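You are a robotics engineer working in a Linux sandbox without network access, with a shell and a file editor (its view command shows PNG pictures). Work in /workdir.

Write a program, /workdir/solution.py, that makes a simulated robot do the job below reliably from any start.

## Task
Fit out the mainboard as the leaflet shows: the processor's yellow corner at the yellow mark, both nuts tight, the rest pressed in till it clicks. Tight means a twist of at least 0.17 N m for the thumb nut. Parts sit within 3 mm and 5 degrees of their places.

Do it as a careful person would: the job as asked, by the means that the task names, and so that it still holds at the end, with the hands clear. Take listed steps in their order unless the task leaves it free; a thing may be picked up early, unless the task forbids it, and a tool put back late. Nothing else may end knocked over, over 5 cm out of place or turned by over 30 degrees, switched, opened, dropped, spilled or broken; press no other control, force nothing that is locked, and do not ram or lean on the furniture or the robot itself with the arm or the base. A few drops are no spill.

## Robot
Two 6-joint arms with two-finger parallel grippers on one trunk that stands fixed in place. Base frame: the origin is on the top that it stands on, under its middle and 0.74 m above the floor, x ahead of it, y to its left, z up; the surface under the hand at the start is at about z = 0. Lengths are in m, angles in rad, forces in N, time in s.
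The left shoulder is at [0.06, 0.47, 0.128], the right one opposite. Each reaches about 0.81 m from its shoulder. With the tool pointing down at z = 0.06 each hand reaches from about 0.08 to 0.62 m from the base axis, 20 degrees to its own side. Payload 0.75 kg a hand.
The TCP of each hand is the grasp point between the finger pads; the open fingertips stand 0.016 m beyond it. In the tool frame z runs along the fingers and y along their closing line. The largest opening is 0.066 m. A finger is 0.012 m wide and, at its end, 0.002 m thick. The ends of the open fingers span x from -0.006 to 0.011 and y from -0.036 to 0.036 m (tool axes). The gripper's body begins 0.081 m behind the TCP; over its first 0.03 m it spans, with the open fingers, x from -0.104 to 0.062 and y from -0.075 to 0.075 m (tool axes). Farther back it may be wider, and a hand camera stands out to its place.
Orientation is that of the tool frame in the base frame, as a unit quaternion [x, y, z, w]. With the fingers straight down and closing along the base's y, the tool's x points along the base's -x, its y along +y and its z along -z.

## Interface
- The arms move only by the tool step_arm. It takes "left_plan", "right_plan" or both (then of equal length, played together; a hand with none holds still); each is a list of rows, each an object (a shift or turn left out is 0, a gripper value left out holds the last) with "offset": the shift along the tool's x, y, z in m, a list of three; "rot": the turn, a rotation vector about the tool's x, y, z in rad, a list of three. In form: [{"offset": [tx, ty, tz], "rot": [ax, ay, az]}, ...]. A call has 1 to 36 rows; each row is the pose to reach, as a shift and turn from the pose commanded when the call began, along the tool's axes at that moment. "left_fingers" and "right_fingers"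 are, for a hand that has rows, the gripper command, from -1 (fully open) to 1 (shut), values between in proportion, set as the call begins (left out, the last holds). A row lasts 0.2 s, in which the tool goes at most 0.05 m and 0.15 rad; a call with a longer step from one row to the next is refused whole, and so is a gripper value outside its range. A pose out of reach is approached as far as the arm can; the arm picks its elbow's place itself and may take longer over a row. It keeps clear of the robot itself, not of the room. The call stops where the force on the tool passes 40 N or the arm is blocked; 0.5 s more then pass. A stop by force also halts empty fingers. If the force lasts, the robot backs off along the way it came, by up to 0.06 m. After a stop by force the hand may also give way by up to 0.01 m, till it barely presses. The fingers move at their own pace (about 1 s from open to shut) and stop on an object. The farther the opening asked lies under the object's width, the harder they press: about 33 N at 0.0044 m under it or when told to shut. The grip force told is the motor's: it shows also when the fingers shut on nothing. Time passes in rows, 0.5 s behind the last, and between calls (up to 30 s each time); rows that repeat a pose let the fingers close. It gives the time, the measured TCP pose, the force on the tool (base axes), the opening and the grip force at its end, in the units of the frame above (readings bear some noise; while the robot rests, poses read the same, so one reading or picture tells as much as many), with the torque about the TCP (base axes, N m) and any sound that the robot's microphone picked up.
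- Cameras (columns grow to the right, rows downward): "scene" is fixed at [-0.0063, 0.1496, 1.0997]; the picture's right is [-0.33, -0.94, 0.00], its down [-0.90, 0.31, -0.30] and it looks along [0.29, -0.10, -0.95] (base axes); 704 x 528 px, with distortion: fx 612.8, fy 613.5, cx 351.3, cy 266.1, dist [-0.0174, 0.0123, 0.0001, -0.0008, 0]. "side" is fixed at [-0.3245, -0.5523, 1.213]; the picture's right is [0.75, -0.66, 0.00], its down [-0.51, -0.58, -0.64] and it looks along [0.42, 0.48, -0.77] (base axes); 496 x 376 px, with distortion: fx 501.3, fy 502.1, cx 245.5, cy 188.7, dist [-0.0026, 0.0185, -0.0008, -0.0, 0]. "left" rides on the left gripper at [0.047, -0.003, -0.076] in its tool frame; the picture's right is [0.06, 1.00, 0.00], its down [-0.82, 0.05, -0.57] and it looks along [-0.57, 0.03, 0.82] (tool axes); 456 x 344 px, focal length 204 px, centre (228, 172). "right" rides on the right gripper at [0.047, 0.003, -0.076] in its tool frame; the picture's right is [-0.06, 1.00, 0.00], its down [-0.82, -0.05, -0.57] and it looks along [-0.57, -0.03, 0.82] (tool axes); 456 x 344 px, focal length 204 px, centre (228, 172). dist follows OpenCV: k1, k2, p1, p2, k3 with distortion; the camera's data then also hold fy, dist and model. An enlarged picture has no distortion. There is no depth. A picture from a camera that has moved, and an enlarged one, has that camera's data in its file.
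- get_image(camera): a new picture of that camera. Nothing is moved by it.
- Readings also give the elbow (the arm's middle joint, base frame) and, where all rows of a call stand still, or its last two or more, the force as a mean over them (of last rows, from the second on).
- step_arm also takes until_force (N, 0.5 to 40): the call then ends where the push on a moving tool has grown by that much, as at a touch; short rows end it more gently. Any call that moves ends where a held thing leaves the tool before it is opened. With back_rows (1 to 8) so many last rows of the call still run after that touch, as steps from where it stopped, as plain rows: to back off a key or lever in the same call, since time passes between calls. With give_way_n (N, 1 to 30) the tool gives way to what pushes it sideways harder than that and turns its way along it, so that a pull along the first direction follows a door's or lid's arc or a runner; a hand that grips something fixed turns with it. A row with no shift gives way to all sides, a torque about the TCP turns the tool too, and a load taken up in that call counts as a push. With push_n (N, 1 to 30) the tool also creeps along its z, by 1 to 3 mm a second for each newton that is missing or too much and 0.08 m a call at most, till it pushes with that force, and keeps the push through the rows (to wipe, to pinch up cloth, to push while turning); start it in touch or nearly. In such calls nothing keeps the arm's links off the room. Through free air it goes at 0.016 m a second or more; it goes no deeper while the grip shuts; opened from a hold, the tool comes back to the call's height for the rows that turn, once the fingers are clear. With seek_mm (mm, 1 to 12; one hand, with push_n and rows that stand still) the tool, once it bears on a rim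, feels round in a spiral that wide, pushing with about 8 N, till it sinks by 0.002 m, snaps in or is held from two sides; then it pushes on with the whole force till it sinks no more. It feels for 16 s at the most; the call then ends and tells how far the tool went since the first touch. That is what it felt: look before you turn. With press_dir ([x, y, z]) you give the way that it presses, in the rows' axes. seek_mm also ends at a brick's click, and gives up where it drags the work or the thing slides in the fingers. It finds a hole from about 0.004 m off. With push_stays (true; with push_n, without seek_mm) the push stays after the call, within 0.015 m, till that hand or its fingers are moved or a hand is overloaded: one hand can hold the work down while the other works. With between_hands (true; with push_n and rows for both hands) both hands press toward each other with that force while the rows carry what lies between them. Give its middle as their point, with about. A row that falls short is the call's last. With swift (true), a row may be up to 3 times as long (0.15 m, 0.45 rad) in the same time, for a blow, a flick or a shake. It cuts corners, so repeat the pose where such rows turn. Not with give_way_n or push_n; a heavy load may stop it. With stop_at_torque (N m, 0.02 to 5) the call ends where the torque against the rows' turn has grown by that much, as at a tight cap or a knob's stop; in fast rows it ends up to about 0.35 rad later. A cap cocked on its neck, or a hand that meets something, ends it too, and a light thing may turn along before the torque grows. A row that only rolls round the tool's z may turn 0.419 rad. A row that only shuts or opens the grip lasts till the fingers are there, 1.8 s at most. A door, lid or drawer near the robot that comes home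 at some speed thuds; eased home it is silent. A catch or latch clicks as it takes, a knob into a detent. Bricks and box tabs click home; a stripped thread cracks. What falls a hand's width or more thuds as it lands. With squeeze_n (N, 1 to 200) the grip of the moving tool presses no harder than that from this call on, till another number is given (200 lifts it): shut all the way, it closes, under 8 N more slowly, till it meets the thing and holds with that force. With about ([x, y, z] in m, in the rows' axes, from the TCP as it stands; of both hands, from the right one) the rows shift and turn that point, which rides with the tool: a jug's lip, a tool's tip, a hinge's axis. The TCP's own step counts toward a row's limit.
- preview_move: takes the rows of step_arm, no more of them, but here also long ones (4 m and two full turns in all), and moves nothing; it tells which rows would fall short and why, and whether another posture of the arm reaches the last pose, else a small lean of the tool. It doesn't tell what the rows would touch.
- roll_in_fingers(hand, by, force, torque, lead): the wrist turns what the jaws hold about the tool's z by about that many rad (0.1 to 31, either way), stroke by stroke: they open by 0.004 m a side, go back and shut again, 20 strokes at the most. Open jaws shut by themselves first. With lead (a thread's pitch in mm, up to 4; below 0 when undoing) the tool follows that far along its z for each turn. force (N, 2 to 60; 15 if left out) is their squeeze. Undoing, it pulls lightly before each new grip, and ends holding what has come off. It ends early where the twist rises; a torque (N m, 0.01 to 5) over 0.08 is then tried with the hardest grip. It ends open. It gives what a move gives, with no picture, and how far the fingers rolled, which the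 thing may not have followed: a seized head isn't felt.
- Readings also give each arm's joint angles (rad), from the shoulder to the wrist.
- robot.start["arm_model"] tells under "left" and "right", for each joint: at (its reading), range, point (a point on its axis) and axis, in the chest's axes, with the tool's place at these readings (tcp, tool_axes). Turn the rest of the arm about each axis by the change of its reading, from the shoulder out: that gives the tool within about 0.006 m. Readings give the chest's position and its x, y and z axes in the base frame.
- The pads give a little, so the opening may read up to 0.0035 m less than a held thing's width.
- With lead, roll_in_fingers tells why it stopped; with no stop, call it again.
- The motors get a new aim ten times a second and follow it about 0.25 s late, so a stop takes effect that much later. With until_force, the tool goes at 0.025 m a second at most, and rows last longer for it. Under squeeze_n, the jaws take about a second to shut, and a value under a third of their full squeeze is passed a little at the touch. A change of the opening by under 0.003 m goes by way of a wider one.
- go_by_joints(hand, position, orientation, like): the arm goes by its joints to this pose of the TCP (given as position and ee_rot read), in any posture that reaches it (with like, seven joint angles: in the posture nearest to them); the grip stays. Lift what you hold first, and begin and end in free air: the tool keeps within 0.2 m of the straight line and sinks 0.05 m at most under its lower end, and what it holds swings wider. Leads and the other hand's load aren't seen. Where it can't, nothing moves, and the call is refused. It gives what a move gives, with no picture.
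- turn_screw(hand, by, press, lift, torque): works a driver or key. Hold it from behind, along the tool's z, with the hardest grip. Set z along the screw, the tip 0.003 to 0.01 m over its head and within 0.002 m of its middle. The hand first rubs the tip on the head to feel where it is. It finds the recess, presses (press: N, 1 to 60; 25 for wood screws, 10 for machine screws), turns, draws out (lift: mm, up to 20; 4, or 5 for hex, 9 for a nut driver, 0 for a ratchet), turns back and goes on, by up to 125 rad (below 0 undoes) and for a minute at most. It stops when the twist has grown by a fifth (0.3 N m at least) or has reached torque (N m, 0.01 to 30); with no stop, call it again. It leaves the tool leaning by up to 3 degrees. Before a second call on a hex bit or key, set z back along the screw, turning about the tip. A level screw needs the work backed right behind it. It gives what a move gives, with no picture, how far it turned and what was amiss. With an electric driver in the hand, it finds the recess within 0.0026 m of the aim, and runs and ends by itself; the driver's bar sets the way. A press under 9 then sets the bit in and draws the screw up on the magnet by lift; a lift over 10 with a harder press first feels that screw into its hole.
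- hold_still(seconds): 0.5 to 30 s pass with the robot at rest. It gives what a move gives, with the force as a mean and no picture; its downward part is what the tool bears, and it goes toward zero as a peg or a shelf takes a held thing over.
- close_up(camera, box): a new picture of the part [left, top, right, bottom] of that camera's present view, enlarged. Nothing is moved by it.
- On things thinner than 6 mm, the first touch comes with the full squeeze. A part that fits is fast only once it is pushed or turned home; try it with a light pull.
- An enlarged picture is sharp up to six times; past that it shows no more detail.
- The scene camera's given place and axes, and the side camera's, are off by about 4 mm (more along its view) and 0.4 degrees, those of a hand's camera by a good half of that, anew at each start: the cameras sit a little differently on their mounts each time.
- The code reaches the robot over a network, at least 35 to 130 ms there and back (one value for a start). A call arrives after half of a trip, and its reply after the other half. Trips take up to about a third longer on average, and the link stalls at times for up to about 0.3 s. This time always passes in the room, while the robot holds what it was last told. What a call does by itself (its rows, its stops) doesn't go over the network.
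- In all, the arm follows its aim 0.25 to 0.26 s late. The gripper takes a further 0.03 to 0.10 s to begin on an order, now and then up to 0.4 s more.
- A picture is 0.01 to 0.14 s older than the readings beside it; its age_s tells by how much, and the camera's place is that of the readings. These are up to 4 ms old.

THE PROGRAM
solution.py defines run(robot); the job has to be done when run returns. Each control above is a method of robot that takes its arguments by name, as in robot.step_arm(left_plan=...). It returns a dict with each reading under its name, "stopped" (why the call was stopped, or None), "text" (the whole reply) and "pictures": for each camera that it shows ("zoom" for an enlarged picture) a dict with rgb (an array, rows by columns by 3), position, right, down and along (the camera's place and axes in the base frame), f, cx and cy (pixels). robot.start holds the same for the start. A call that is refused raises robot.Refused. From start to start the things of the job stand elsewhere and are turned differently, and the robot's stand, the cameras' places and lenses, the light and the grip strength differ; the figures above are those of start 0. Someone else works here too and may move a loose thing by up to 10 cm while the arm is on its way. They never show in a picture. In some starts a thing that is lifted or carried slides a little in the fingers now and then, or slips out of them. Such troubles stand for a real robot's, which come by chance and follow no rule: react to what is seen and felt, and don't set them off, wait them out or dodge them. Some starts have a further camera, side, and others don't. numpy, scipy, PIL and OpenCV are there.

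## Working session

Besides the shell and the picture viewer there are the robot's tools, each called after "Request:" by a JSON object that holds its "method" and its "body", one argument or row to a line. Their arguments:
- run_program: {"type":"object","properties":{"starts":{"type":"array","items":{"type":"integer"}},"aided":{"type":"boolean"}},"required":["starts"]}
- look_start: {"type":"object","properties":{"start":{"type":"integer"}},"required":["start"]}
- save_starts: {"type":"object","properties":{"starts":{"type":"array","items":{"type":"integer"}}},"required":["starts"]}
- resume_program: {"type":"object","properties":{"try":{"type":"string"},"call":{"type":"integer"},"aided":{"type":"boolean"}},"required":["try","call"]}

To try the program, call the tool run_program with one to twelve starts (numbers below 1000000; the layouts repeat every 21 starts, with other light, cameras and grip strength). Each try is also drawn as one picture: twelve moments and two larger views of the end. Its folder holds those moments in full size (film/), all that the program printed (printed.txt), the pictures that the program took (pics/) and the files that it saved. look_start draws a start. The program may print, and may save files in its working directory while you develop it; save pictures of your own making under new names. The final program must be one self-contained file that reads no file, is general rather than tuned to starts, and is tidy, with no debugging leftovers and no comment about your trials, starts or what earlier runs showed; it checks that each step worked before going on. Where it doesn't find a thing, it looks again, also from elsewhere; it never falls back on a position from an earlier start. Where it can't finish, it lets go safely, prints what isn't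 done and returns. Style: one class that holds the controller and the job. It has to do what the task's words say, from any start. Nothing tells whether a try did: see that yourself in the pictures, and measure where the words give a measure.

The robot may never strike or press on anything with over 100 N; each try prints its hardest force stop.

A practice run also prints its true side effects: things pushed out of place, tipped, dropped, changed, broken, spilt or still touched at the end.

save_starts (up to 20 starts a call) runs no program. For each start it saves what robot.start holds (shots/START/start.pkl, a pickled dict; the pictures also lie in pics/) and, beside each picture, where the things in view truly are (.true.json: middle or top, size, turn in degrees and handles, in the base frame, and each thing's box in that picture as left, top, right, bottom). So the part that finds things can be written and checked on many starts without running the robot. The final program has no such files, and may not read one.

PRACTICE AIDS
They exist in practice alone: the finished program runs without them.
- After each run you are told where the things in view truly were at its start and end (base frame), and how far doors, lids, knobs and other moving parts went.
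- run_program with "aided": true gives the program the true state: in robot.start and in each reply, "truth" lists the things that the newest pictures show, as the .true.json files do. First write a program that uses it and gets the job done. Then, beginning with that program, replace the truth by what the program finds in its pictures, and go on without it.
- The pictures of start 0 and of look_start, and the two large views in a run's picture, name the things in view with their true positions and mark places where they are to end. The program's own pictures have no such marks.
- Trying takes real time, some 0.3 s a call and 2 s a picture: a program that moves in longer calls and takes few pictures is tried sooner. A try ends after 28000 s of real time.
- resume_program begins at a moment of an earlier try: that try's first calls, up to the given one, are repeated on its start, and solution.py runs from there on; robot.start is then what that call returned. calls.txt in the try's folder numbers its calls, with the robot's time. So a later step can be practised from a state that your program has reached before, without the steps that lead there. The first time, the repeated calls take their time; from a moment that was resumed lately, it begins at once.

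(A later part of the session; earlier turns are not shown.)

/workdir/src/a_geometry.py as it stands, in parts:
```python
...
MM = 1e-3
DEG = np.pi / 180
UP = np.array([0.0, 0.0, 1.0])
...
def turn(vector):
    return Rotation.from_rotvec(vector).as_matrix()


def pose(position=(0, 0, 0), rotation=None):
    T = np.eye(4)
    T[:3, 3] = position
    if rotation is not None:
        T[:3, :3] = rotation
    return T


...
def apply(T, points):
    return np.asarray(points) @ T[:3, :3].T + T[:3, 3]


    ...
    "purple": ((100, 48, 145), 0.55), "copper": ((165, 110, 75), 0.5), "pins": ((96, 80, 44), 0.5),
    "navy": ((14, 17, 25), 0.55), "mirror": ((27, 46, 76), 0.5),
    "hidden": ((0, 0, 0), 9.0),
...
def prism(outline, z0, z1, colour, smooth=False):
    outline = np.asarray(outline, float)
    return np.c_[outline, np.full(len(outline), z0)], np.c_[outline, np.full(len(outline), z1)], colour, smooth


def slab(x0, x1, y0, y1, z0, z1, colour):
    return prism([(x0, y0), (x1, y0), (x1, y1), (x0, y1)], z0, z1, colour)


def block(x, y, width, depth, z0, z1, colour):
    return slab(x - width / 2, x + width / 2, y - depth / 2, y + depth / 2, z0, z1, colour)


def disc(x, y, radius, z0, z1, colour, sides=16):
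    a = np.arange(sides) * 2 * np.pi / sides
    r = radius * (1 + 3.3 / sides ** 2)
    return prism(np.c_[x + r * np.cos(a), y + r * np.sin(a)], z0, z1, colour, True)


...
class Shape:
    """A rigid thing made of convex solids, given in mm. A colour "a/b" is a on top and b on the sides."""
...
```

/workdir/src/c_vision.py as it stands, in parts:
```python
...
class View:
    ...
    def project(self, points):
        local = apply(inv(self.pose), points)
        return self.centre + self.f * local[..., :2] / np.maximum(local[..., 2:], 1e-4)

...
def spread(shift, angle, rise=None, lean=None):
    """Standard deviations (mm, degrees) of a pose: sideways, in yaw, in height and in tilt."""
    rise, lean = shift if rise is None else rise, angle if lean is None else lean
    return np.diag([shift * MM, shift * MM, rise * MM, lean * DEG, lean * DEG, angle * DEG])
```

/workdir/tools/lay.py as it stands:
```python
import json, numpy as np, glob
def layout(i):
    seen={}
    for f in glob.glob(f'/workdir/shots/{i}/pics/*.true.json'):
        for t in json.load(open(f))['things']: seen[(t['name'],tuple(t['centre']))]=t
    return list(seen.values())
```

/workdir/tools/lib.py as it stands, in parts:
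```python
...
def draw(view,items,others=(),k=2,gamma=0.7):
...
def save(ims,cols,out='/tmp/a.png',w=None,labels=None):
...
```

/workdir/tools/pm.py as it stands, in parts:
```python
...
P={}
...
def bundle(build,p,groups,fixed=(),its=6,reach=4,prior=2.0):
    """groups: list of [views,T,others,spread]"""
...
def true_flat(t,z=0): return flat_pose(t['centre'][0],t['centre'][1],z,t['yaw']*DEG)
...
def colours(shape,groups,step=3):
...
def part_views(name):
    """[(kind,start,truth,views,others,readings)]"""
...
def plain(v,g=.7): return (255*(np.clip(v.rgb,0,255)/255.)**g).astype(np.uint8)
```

View /tmp/a.png

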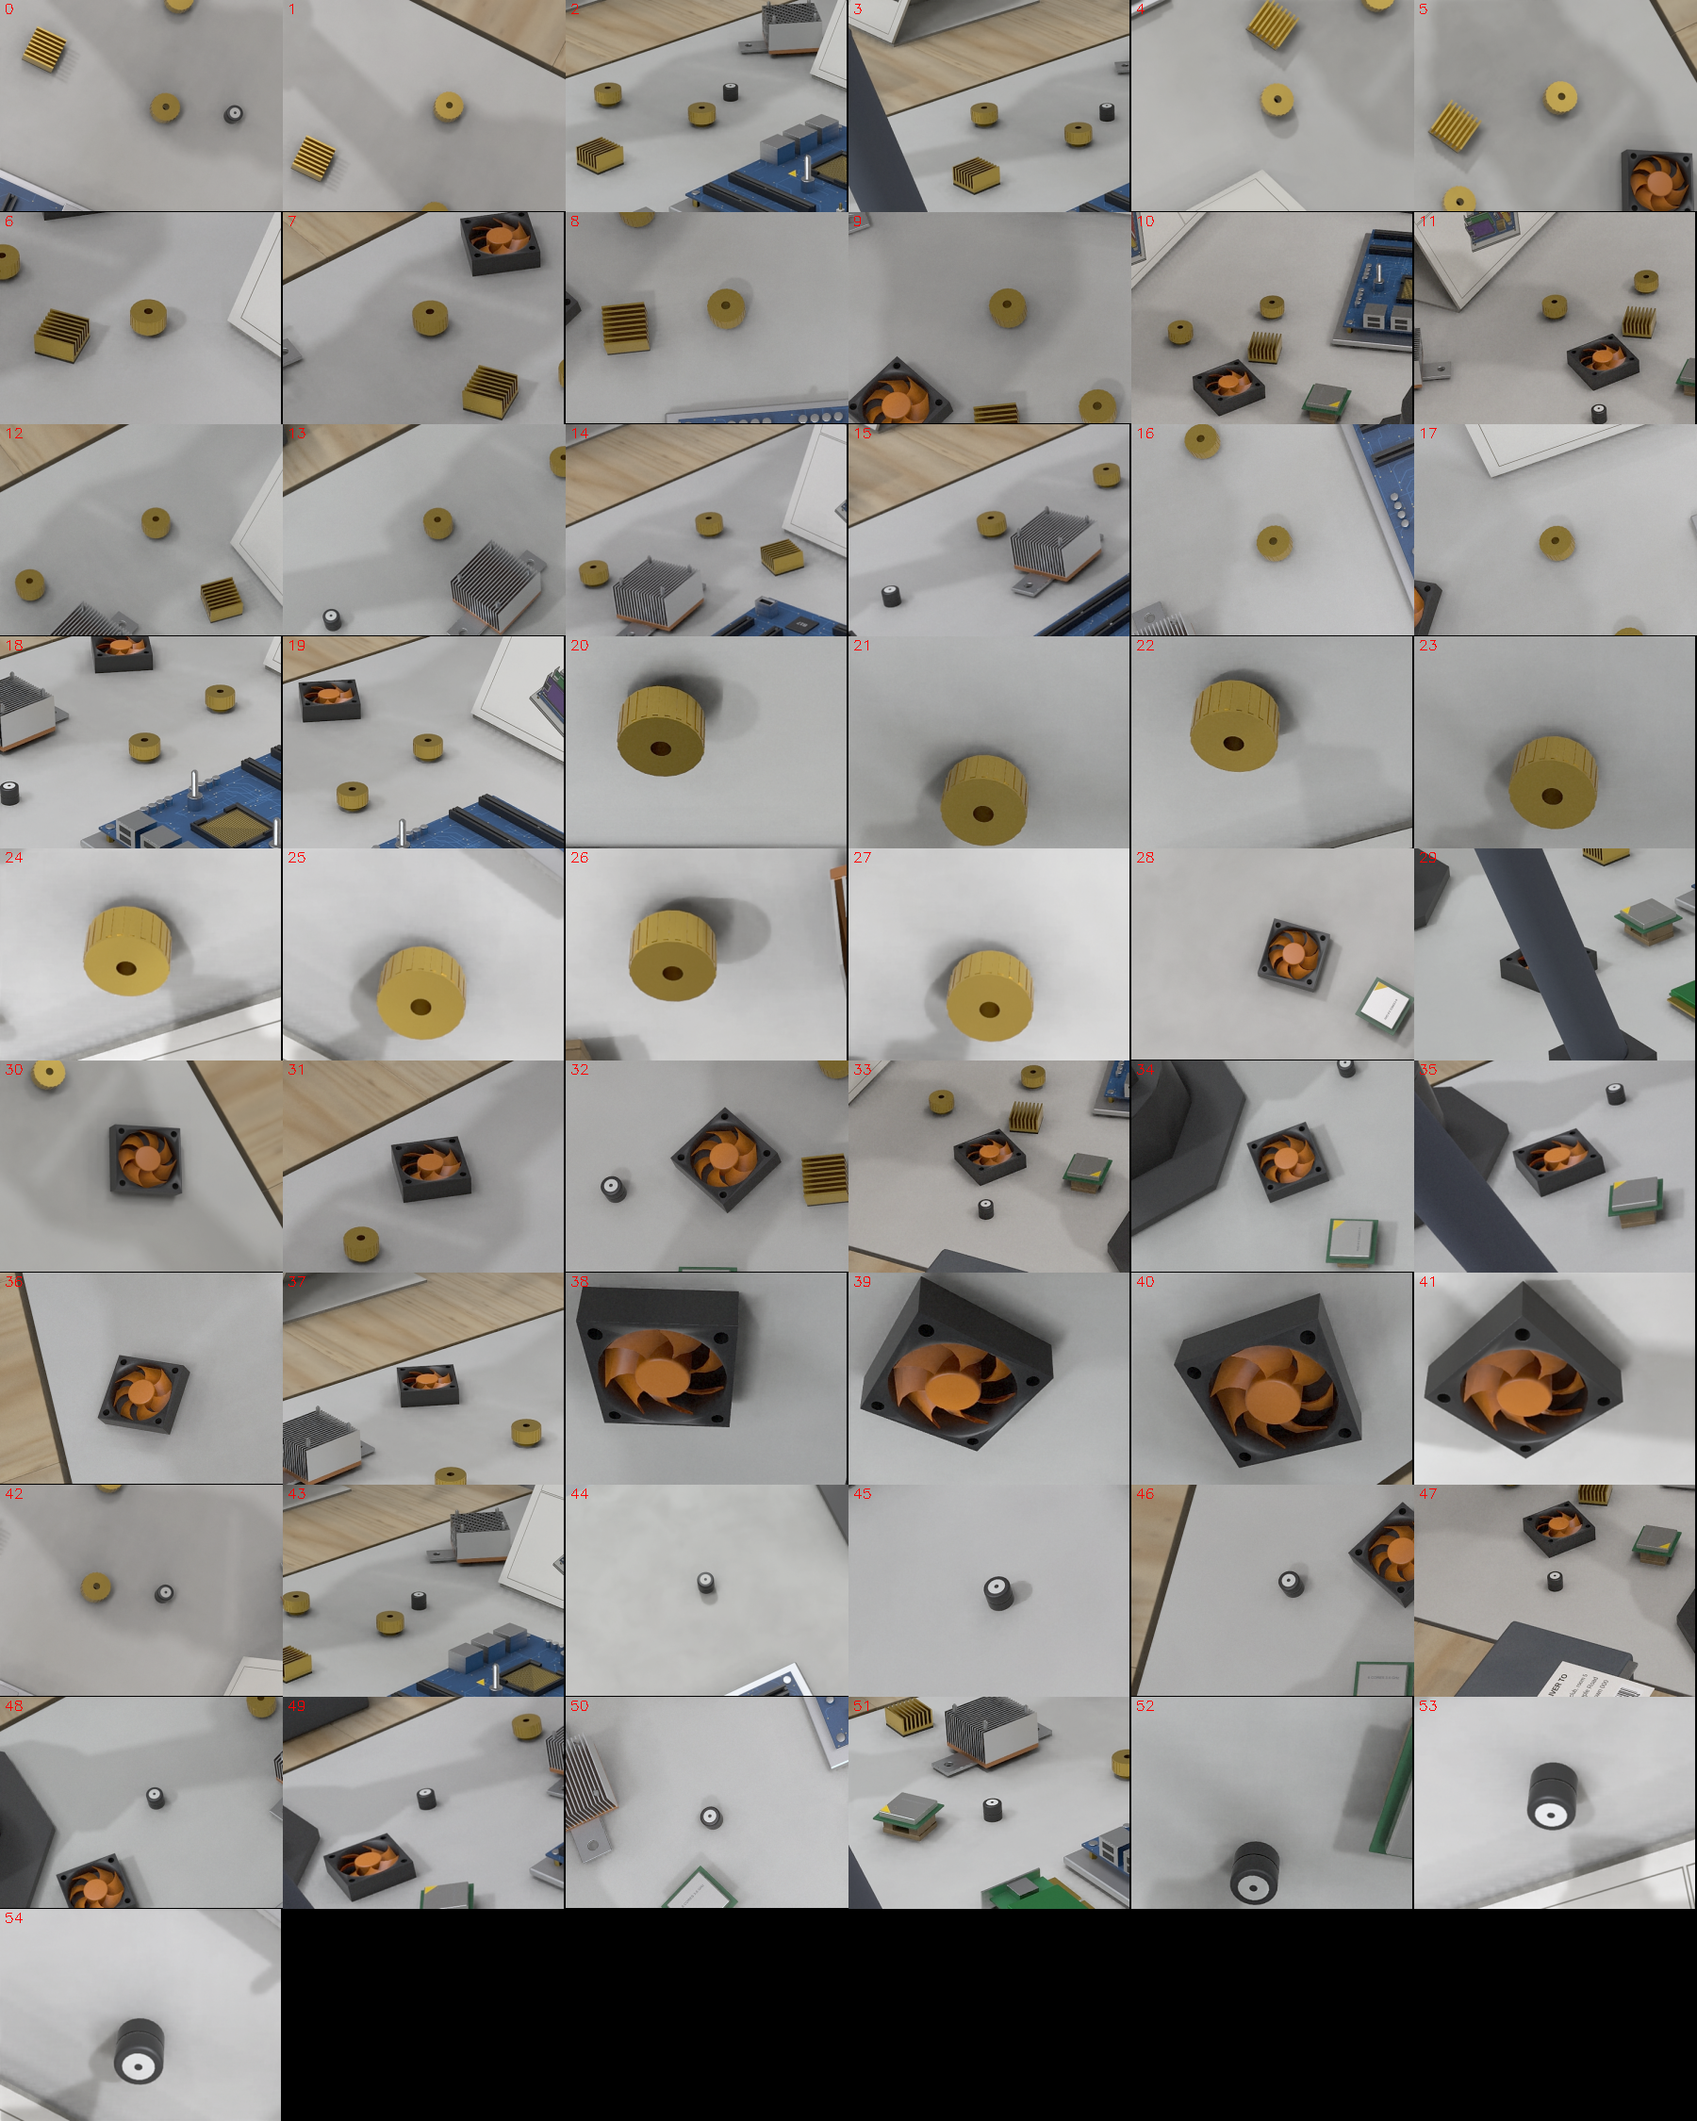

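```bash
cd /workdir/tools; cat > /tmp/p1.py <<'E'
import sys; sys.path.insert(0,'/workdir/tools')
from pm import *
L=[x for n in sys.argv[2:] for x in part_views(n)]
save([plain(x[3][-1]) for x in L],int(sys.argv[1]),w=1800//int(sys.argv[1]),labels=['%d %s%d y%d t%d'%(i,x[0],x[1],x[2]['yaw'],x[2]['tilt']) for i,x in enumerate(L)])
E
python3 /tmp/p1.py 5 "network card" "sound card"
```

```text
(no output)
```

View /tmp/a.png

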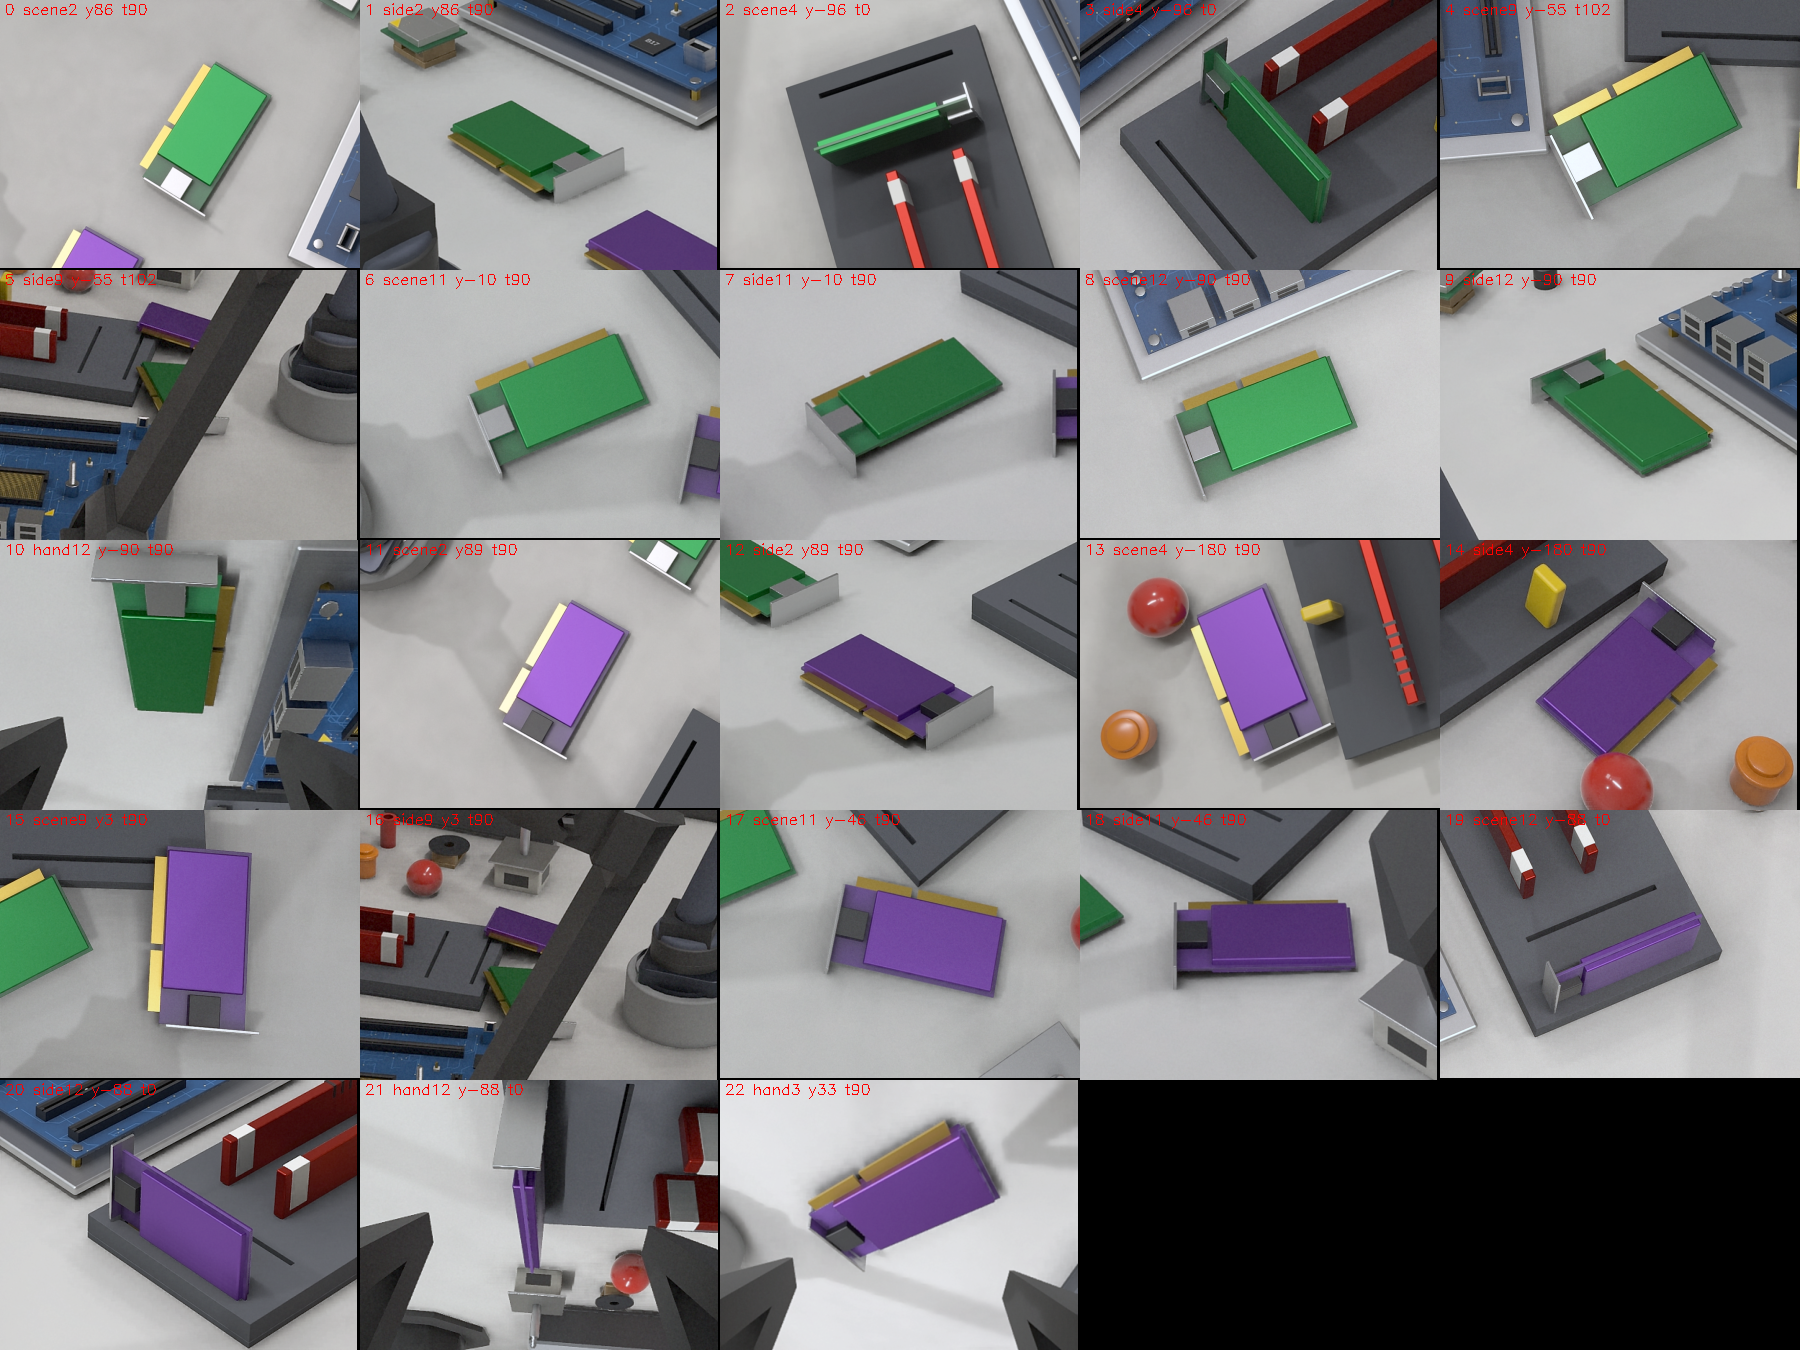

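```bash
cd /workdir/tools; cat > /tmp/p1.py <<'E'
import sys; sys.path.insert(0,'/workdir/tools')
from pm import *
L=[x for x in part_views('memory module') if x[0]=='hand'][:8:1]+part_views('memory module')[2:4]+[x for x in part_views('boot stick') if x[0]=='hand']+part_views('boot stick')[2:4]+part_views('chip heat sink')[-4:]
save([plain(x[3][-1]) for x in L],5,w=360,labels=['%d %s%d y%d t%d'%(i,x[0],x[1],x[2]['yaw'],x[2]['tilt']) for i,x in enumerate(L)])
from lay import layout
for st in(4,9,12):
    for t in layout(st):
        if 'card' in t['name'] or 'memory' in t['name'] or 'stick'==t['name'][-5:]: print(st,{k:v for k,v in t.items() if k!='box'})
E
python3 /tmp/p1.py
```

```text
4 {'name': 'memory module', 'centre': [0.388, 0.02, 0.028], 'size': [0.007, 0.133, 0.036], 'yaw': -96.0, 'tilt': 0, 'foot_top_z': [0.01, 0.046]}
4 {'name': 'memory module', 'centre': [0.384, -0.02, 0.028], 'size': [0.007, 0.133, 0.036], 'yaw': -96.0, 'tilt': 0, 'foot_top_z': [0.01, 0.046]}
4 {'name': 'network card', 'centre': [0.296, 0.0, 0.038], 'size': [0.094, 0.016, 0.056], 'yaw': -96.0, 'tilt': 0, 'foot_top_z': [0.01, 0.066]}
4 {'name': 'sound card', 'centre': [0.393, -0.106, 0.006], 'size': [0.094, 0.016, 0.056], 'yaw': -180.0, 'tilt': 90, 'foot_top_z': [-0.004, 0.016]}
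4 {'name': 'boot stick', 'centre': [0.38, -0.055, 0.029], 'size': [0.018, 0.008, 0.047], 'yaw': -96.0, 'tilt': 0, 'foot_top_z': [0.005, 0.052]}
4 {'name': 'card holder', 'centre': [0.355, -0.007, 0.008], 'size': [0.12, 0.224, 0.016], 'yaw': -96.0, 'tilt': 0, 'foot_top_z': [0.0, 0.016]}
9 {'name': 'memory module', 'centre': [0.308, 0.044, 0.028], 'size': [0.007, 0.133, 0.036], 'yaw': -84.0, 'tilt': 0, 'foot_top_z': [0.01, 0.046]}
9 {'name': 'memory module', 'centre': [0.312, 0.004, 0.028], 'size': [0.007, 0.133, 0.036], 'yaw': -84.0, 'tilt': 0, 'foot_top_z': [0.01, 0.046]}
9 {'name': 'network card', 'centre': [0.125, 0.045, 0.015], 'size': [0.094, 0.016, 0.056], 'yaw': -55.0, 'tilt': 102, 'foot_top_z': [0.0, 0.03]}
9 {'name': 'sound card', 'centre': [0.147, -0.062, 0.016], 'size': [0.094, 0.016, 0.056], 'yaw': 3.0, 'tilt': 90, 'foot_top_z': [0.0, 0.032]}
9 {'name': 'boot stick', 'centre': [0.316, -0.031, 0.029], 'size': [0.018, 0.008, 0.047], 'yaw': -84.0, 'tilt': 0, 'foot_top_z': [0.005, 0.052]}
9 {'name': 'card holder', 'centre': [0.281, 0.011, 0.008], 'size': [0.12, 0.224, 0.016], 'yaw': -84.0, 'tilt': 0, 'foot_top_z': [0.0, 0.016]}
12 {'name': 'memory module', 'centre': [0.378, -0.014, 0.028], 'size': [0.007, 0.133, 0.036], 'yaw': -88.0, 'tilt': 0, 'foot_top_z': [0.01, 0.046]}
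12 {'name': 'memory module', 'centre': [0.379, -0.053, 0.028], 'size': [0.007, 0.133, 0.036], 'yaw': -88.0, 'tilt': 0, 'foot_top_z': [0.01, 0.046]}
12 {'name': 'network card', 'centre': [0.197, 0.183, 0.006], 'size': [0.094, 0.016, 0.056], 'yaw': -90.0, 'tilt': 90, 'foot_top_z': [-0.004, 0.016]}
12 {'name': 'sound card', 'centre': [0.249, -0.047, 0.038], 'size': [0.094, 0.016, 0.056], 'yaw': -88.0, 'tilt': 0, 'foot_top_z': [0.01, 0.066]}
12 {'name': 'boot stick', 'centre': [0.38, -0.089, 0.029], 'size': [0.018, 0.008, 0.047], 'yaw': -88.0, 'tilt': 0, 'foot_top_z': [0.005, 0.052]}
```

View /tmp/a.png

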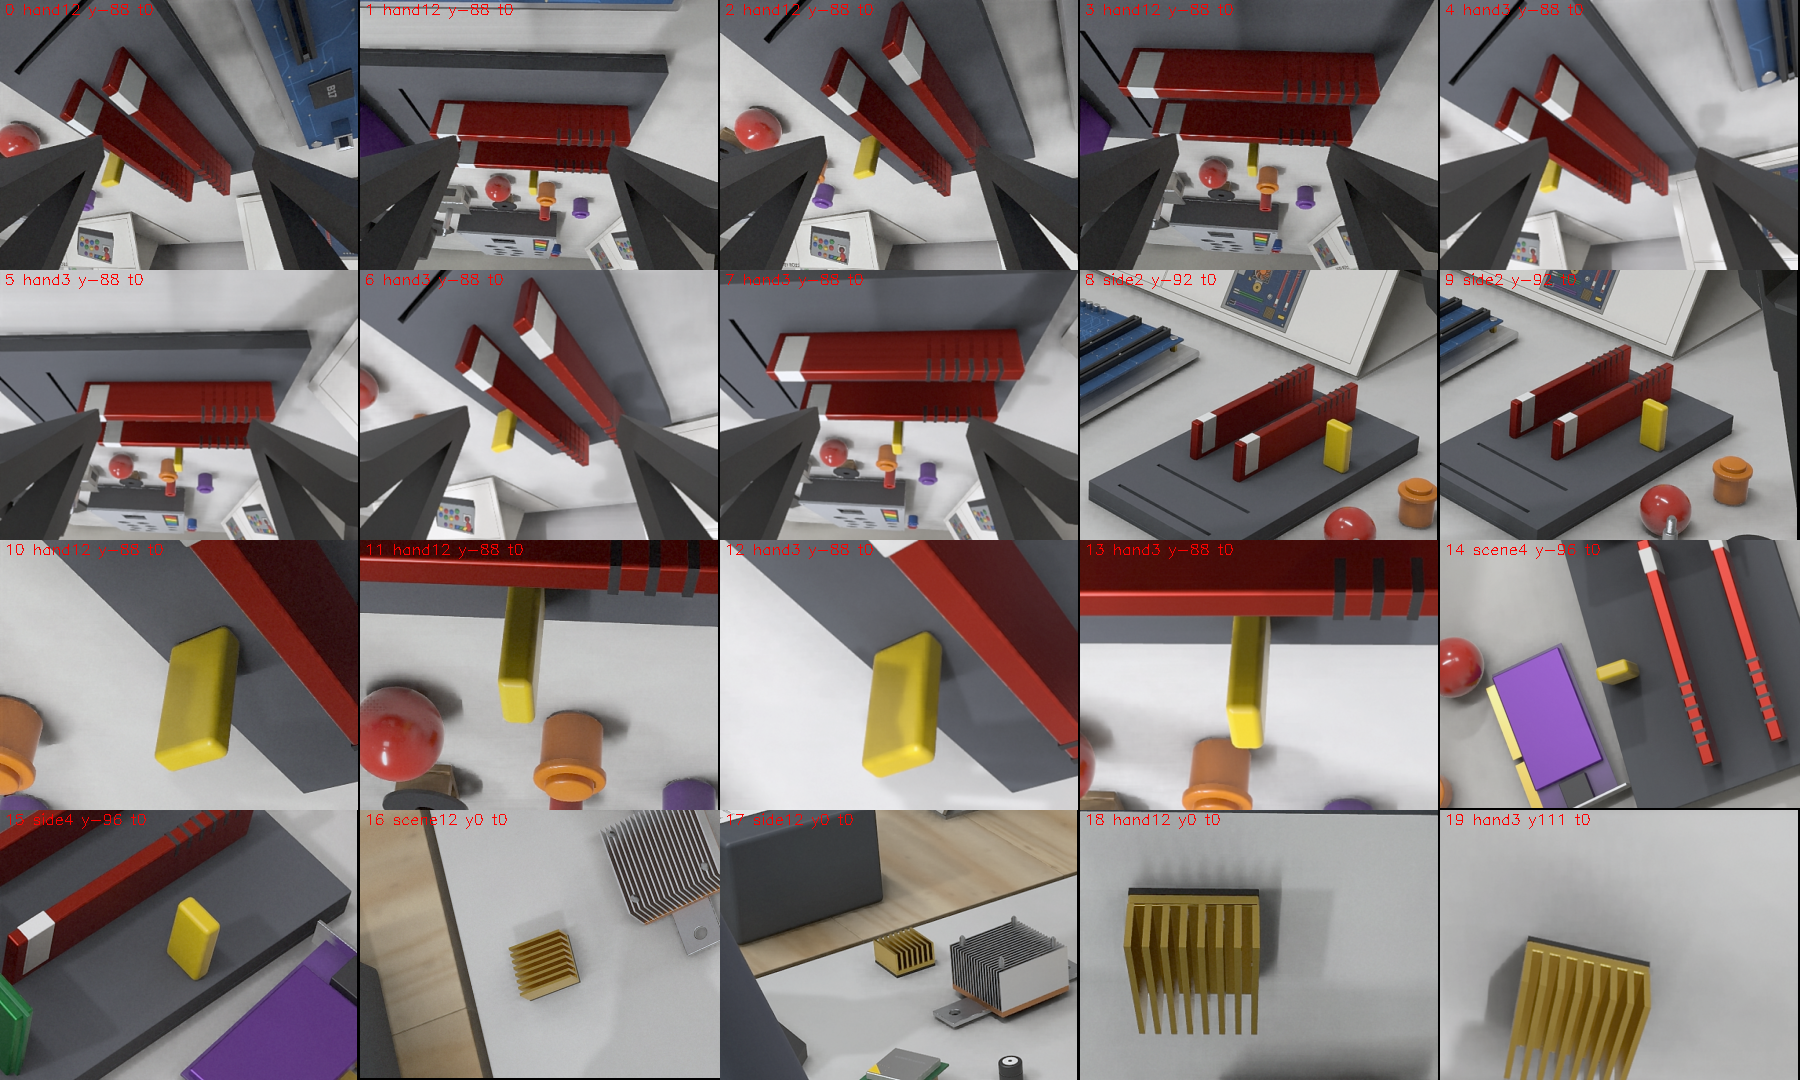

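```bash
cd /workdir/tools; cat > parts.py <<'E'
from pm import *
def G_(p): return type('g',(),p)
P['cpu']=dict(w=38,t=1.5,l=31,h=6,a=15,b=9)
def cpu(p):
    g=G_(p); return Shape([block(0,0,g.w,g.w,0,g.t,'moss'),block(0,0,g.l,g.l,g.t,g.h,'metal'),prism([(-g.a,-g.a),(-g.a+g.b,-g.a),(-g.a,-g.a+g.b)],g.h,g.h+.05,'yellow')])
REST=Shape([block(0,0,32,24,-14,0,'copper')])
P['cooler']=dict(w=52,d=52,z0=1,z1=6,z2=33,ew=20,el=104,e0=1.5,e1=4,hy=43,hr=3.3,pp=20,pr=1.6,ph=42.5)
def cooler(p):
    g=G_(p); s=[block(0,0,g.w,g.d,g.z0,g.z1,'copper'),block(0,0,g.w,g.d,g.z1,g.z2,'metal'),block(0,0,g.ew,g.el,g.e0,g.e1,'metal')]
    s+=[disc(0,a*g.hy,g.hr,g.e1,g.e1+.05,'metal',12) for a in SIDES]
    s+=[disc(a*g.pp,b*g.pp,g.pr,g.z2,g.ph,'metal',8) for a in SIDES for b in SIDES]
    return Shape(s)
P['nut']=dict(r=12,z0=5,z1=16,br=7,hr=2.7)
def nut(p):
    g=G_(p); return Shape([disc(0,0,g.r,g.z0,g.z1,'gold',24),disc(0,0,g.br,0,g.z0,'gold'),disc(0,0,g.hr,g.z1,g.z1+.05,'bore',12)])
P['fan']=dict(w=50,h=15,hp=20,hr=2.2,r=8,rz=14.5)
def fan(p):
    g=G_(p); return Shape([block(0,0,g.w,g.w,0,g.h,'black'),disc(0,0,g.r,g.h,g.h+.1,'orange')]+[disc(a*g.hp,b*g.hp,g.hr,g.h,g.h+.05,'navy',10) for a in SIDES for b in SIDES])
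P['beeper']=dict(r=7,h=12.3,wr=4.5,wh=13,hr=1)
def beeper(p):
    g=G_(p); return Shape([disc(0,0,g.r,0,g.h,'black',20),disc(0,0,g.wr,g.h,g.wh,'white/black'),disc(0,0,g.hr,g.wh,g.wh+.05,'black',8)])
P['sink']=dict(w=28,d=28,z0=2,z1=4,h=17,p=3.8,t=1.4)
def sink(p):
    g=G_(p); return Shape([block(0,0,g.w,g.d,0,g.z0,'black'),block(0,0,g.w,g.d,g.z0,g.z1,'gold')]+[block((k-3.5)*g.p,0,g.t,g.d,g.z1,g.h,'gold') for k in range(8)])
P['ram']=dict(t=7,l=133,z0=7,h=36,w0=-60,w1=-47,r0=20,rp=7,rw=2,rz=28)
def ram(p):
    g=G_(p); return Shape([block(0,0,g.t,g.l,g.z0,g.h,'red'),slab(-g.t/2-.1,g.t/2+.1,g.w0,g.w1,g.z0+.3,g.h+.1,'white')]+[block(0,g.r0+k*g.rp,g.t+.4,g.rw,g.rz,g.h+.2,'black') for k in range(6)])
P['stick']=dict(w=18,t=8,z0=12,h=47)
def stick(p):
    g=G_(p); return Shape([block(0,0,g.w,g.t,g.z0,g.h,'yellow')])
P['card']=dict(t=1.6,x0=-46,x1=47,z0=6,z1=50,s0=-24,s1=45,sa=7,sb=49,st=10,bx0=-47,bx1=-46,bw=18,b0=8,b1=56,p0=18,p1=33,px=-30,pt=10,t0=-38,t1=-10,t2=-7,t3=43)
def card(p,c='green'):
    g=G_(p); pc,bc=('moss','metal') if c=='green' else('purple','black')
    return Shape([slab(g.x0,g.x1,-g.t/2,g.t/2,g.z0,g.z1,pc),slab(g.s0,g.s1,-g.st/2,g.st/2,g.sa,g.sb,c),slab(g.bx0,g.bx1,-g.bw/2,g.bw/2,g.b0,g.b1,'metal'),
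      slab(g.bx1,g.px,-g.pt/2,g.pt/2,g.p0,g.p1,bc),slab(g.t0,g.t1,-g.t/2,g.t/2,0,g.z0,'gold'),slab(g.t2,g.t3,-g.t/2,g.t/2,0,g.z0,'gold')])
P['holder']=dict(w=120,d=224,h=16,c1=-60,c2=-92,cl=85,cw=3,cx=0)
def holder(p):
    g=G_(p); return Shape([block(0,0,g.w,g.d,0,g.h,'foam')]+[block(g.cx,y,g.cl,g.cw,g.h,g.h+.05,'navy') for y in(g.c1,g.c2)])
def card_pose(t,sg=1):
    R=turn(UP*t['yaw']*DEG)@turn([sg*t['tilt']*DEG,0,0]); return pose(np.array(t['centre'])-R@[0,0,.028],R)
def measure(key,name,build,z=0,others=lambda T,x:[],guess=None,sp=None,skip=(),fixed=(),sel=None,cols=5,its=5,pick=None,prior=2.0):
    L=[x for i,x in enumerate(part_views(name)) if i not in skip]; p=dict(P[key]); sh=build(p); Gs=[]
    for x in L:
        T=guess(x[2]) if guess else true_flat(x[2],z*MM); o=x[4]+others(T,x)
        s=spread(1.5,1.5,.5,.2) if sp is None else sp
        f=Fit(x[3],sh,T,s,o); Gs.append([x[3],f.pose,o,s*.3])
    p=bundle(build,p,Gs,fixed=fixed,its=its,reach=8,prior=prior); p=bundle(build,p,Gs,fixed=fixed,its=3,reach=3,prior=prior); sh=build(p); colours(sh,Gs,2)
    ims=[]
    for g in (Gs if pick is None else [Gs[i] for i in pick]):
        v=g[0][-1]; u=v.project(apply(g[1],sh.corners)); k=3; im=draw(v,[(sh,g[1])],g[2],k=k); a=np.maximum(u.min(0)-12,0).astype(int)*k; b=(u.max(0)+12).astype(int)*k
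        ims.append(im[a[1]:b[1],a[0]:b[0]])
    P[key]=p; return ims
E
cd ..; python3 - <<'E'
s=open('src/a_geometry.py').read()
s=s.replace('''"navy": (''','''"bore": ((48, 30, 8), 0.7), "navy": (''')
open('src/a_geometry.py','w').write(s)
E
cat > /tmp/p2.py <<'E'
import sys; sys.path.insert(0,'/workdir/tools')
from parts import *
ims=measure('cpu','processor',cpu,14,lambda T,x:[(REST,T)],pick=[0,3,8,10,11])
ims+=measure('cooler','processor cooler',cooler,0,skip=(1,),pick=[2,7,9,10,11])
ims+=measure('nut','thumb nut',nut,0,pick=[2,7,18,20,25])
ims+=measure('fan','cooler fan',fan,0,skip=(1,),pick=[2,7,9,10,11])
ims+=measure('beeper','beeper',beeper,0,pick=[1,3,10,11,12])
ims+=measure('sink','chip heat sink',sink,0,pick=[1,3,8,10,11])
save(ims,5,w=360)
E
OMP_NUM_THREADS=1 python3 /tmp/p2.py
```

```text
scores [0.55 0.86 0.5  0.76 0.71 0.8  0.72 0.87 0.81 0.14 0.7  0.69]
w=37.27, t=1.06, l=29.87, h=6.09, a=14.88, b=9.60
scores [0.56 0.88 0.5  0.73 0.71 0.81 0.72 0.87 0.8  0.14 0.78 0.72]
w=37.32, t=1.07, l=29.90, h=6.13, a=14.94, b=9.69
metal   [136. 134. 132.] n 12 stray 0.33 misfit [0.02 0.24]
yellow  [251. 207.  62.] n 12 stray 0.07 misfit [0.01 0.06]
moss    [46. 84. 57.] n 12 stray 0.23 misfit [0.01 0.82]
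scores [0.68 0.43 0.68 0.51 0.73 0.64 0.72 0.63 0.74 0.68 0.69 0.67 0.75]
w=51.94, d=51.62, z0=1.43, z1=5.77, z2=32.47, ew=21.74, el=103.68, e0=1.65?, e1=1.63, hy=43.38, hr=3.47, pp=19.90, pr=1.04, ph=39.24?
scores [0.71 0.47 0.71 0.52 0.76 0.67 0.7  0.62 0.72 0.72 0.71 0.62 0.83]
w=52.00, d=51.76, z0=1.74, z1=5.76, z2=32.45, ew=21.73, el=103.75, e0=1.58?, e1=1.54, hy=43.13, hr=3.59, pp=19.86, pr=1.08, ph=39.04?
metal   [112. 113. 114.] n 13 stray 0.20 misfit [0.02 0.61]
copper  [122.  82.  51.] n 13 stray 0.18 misfit [0.   0.03]
scores [0.77 0.81 0.86 0.8  0.64 0.65 0.74 0.68 0.86 0.83 0.87 0.71 0.79 0.8  0.85 0.83 0.9  0.89 0.15 0.2  0.72 0.77 0.67 0.79 0.68 0.76 0.71 0.74]
r=12.11, z0=4.02, z1=14.56, br=9.30, hr=2.85
scores [0.77 0.81 0.86 0.8  0.64 0.65 0.73 0.69 0.86 0.83 0.87 0.71 0.8  0.81 0.87 0.82 0.9  0.89 0.16 0.22 0.72 0.77 0.66 0.8  0.68 0.76 0.71 0.76]
r=12.12, z0=4.02, z1=14.54, br=9.17, hr=2.85
gold    [136. 109.  40.] n 28 stray 0.18 misfit [0.01 0.02]
bore    [45. 25.  0.] n 28 stray 0.49 misfit [0.3  0.88]
scores [0.45 0.46 0.64 0.62 0.64 0.58 0.7  0.64 0.23 0.65 0.67 0.64 0.59]
w=49.80, h=14.80, hp=19.94, hr=2.31, r=9.72, rz=14.50?
scores [0.45 0.46 0.65 0.62 0.64 0.58 0.7  0.64 0.66 0.65 0.67 0.64 0.6 ]
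w=49.79, h=14.81, hp=19.94, hr=2.30, r=9.76, rz=14.50?
black   [42. 40. 33.] n 13 stray 0.13 misfit [ 2.64 15.57]
orange  [216. 110.  41.] n 13 stray 0.09 misfit [0.02 0.03]
navy    [5. 5. 5.] n 13 stray 0.18 misfit [2.29 4.8 ]
scores [0.94 0.35 0.95 0.97 0.94 0.97 0.97 0.23 0.96 0.31 0.23 0.91 0.89]
r=6.82, h=12.66, wr=4.48, wh=13.18, hr=1.09
scores [0.95 0.36 0.96 0.97 0.94 0.97 0.97 0.21 0.97 0.3  0.23 0.91 0.89]
r=6.83, h=12.63, wr=4.48, wh=13.18, hr=1.08
white   [230. 232. 234.] n 13 stray 0.11 misfit [0.02 0.03]
black   [45. 45. 44.] n 13 stray 0.17 misfit [0.06 0.1 ]
scores [0.4  0.57 0.58 0.59 0.56 0.6  0.46 0.54 0.69 0.47 0.86 0.78]
w=27.90, d=27.89, z0=2.02, z1=4.53, h=16.71, p=3.79, t=1.47
scores [0.4  0.59 0.58 0.58 0.56 0.59 0.45 0.54 0.69 0.46 0.85 0.78]
w=27.90, d=27.89, z0=2.03, z1=4.54, h=16.71, p=3.79, t=1.47
black   [46. 44. 35.] n 12 stray 0.27 misfit [ 7.33 12.49]
gold    [126. 100.  38.] n 12 stray 0.10 misfit [0.02 0.06]
```

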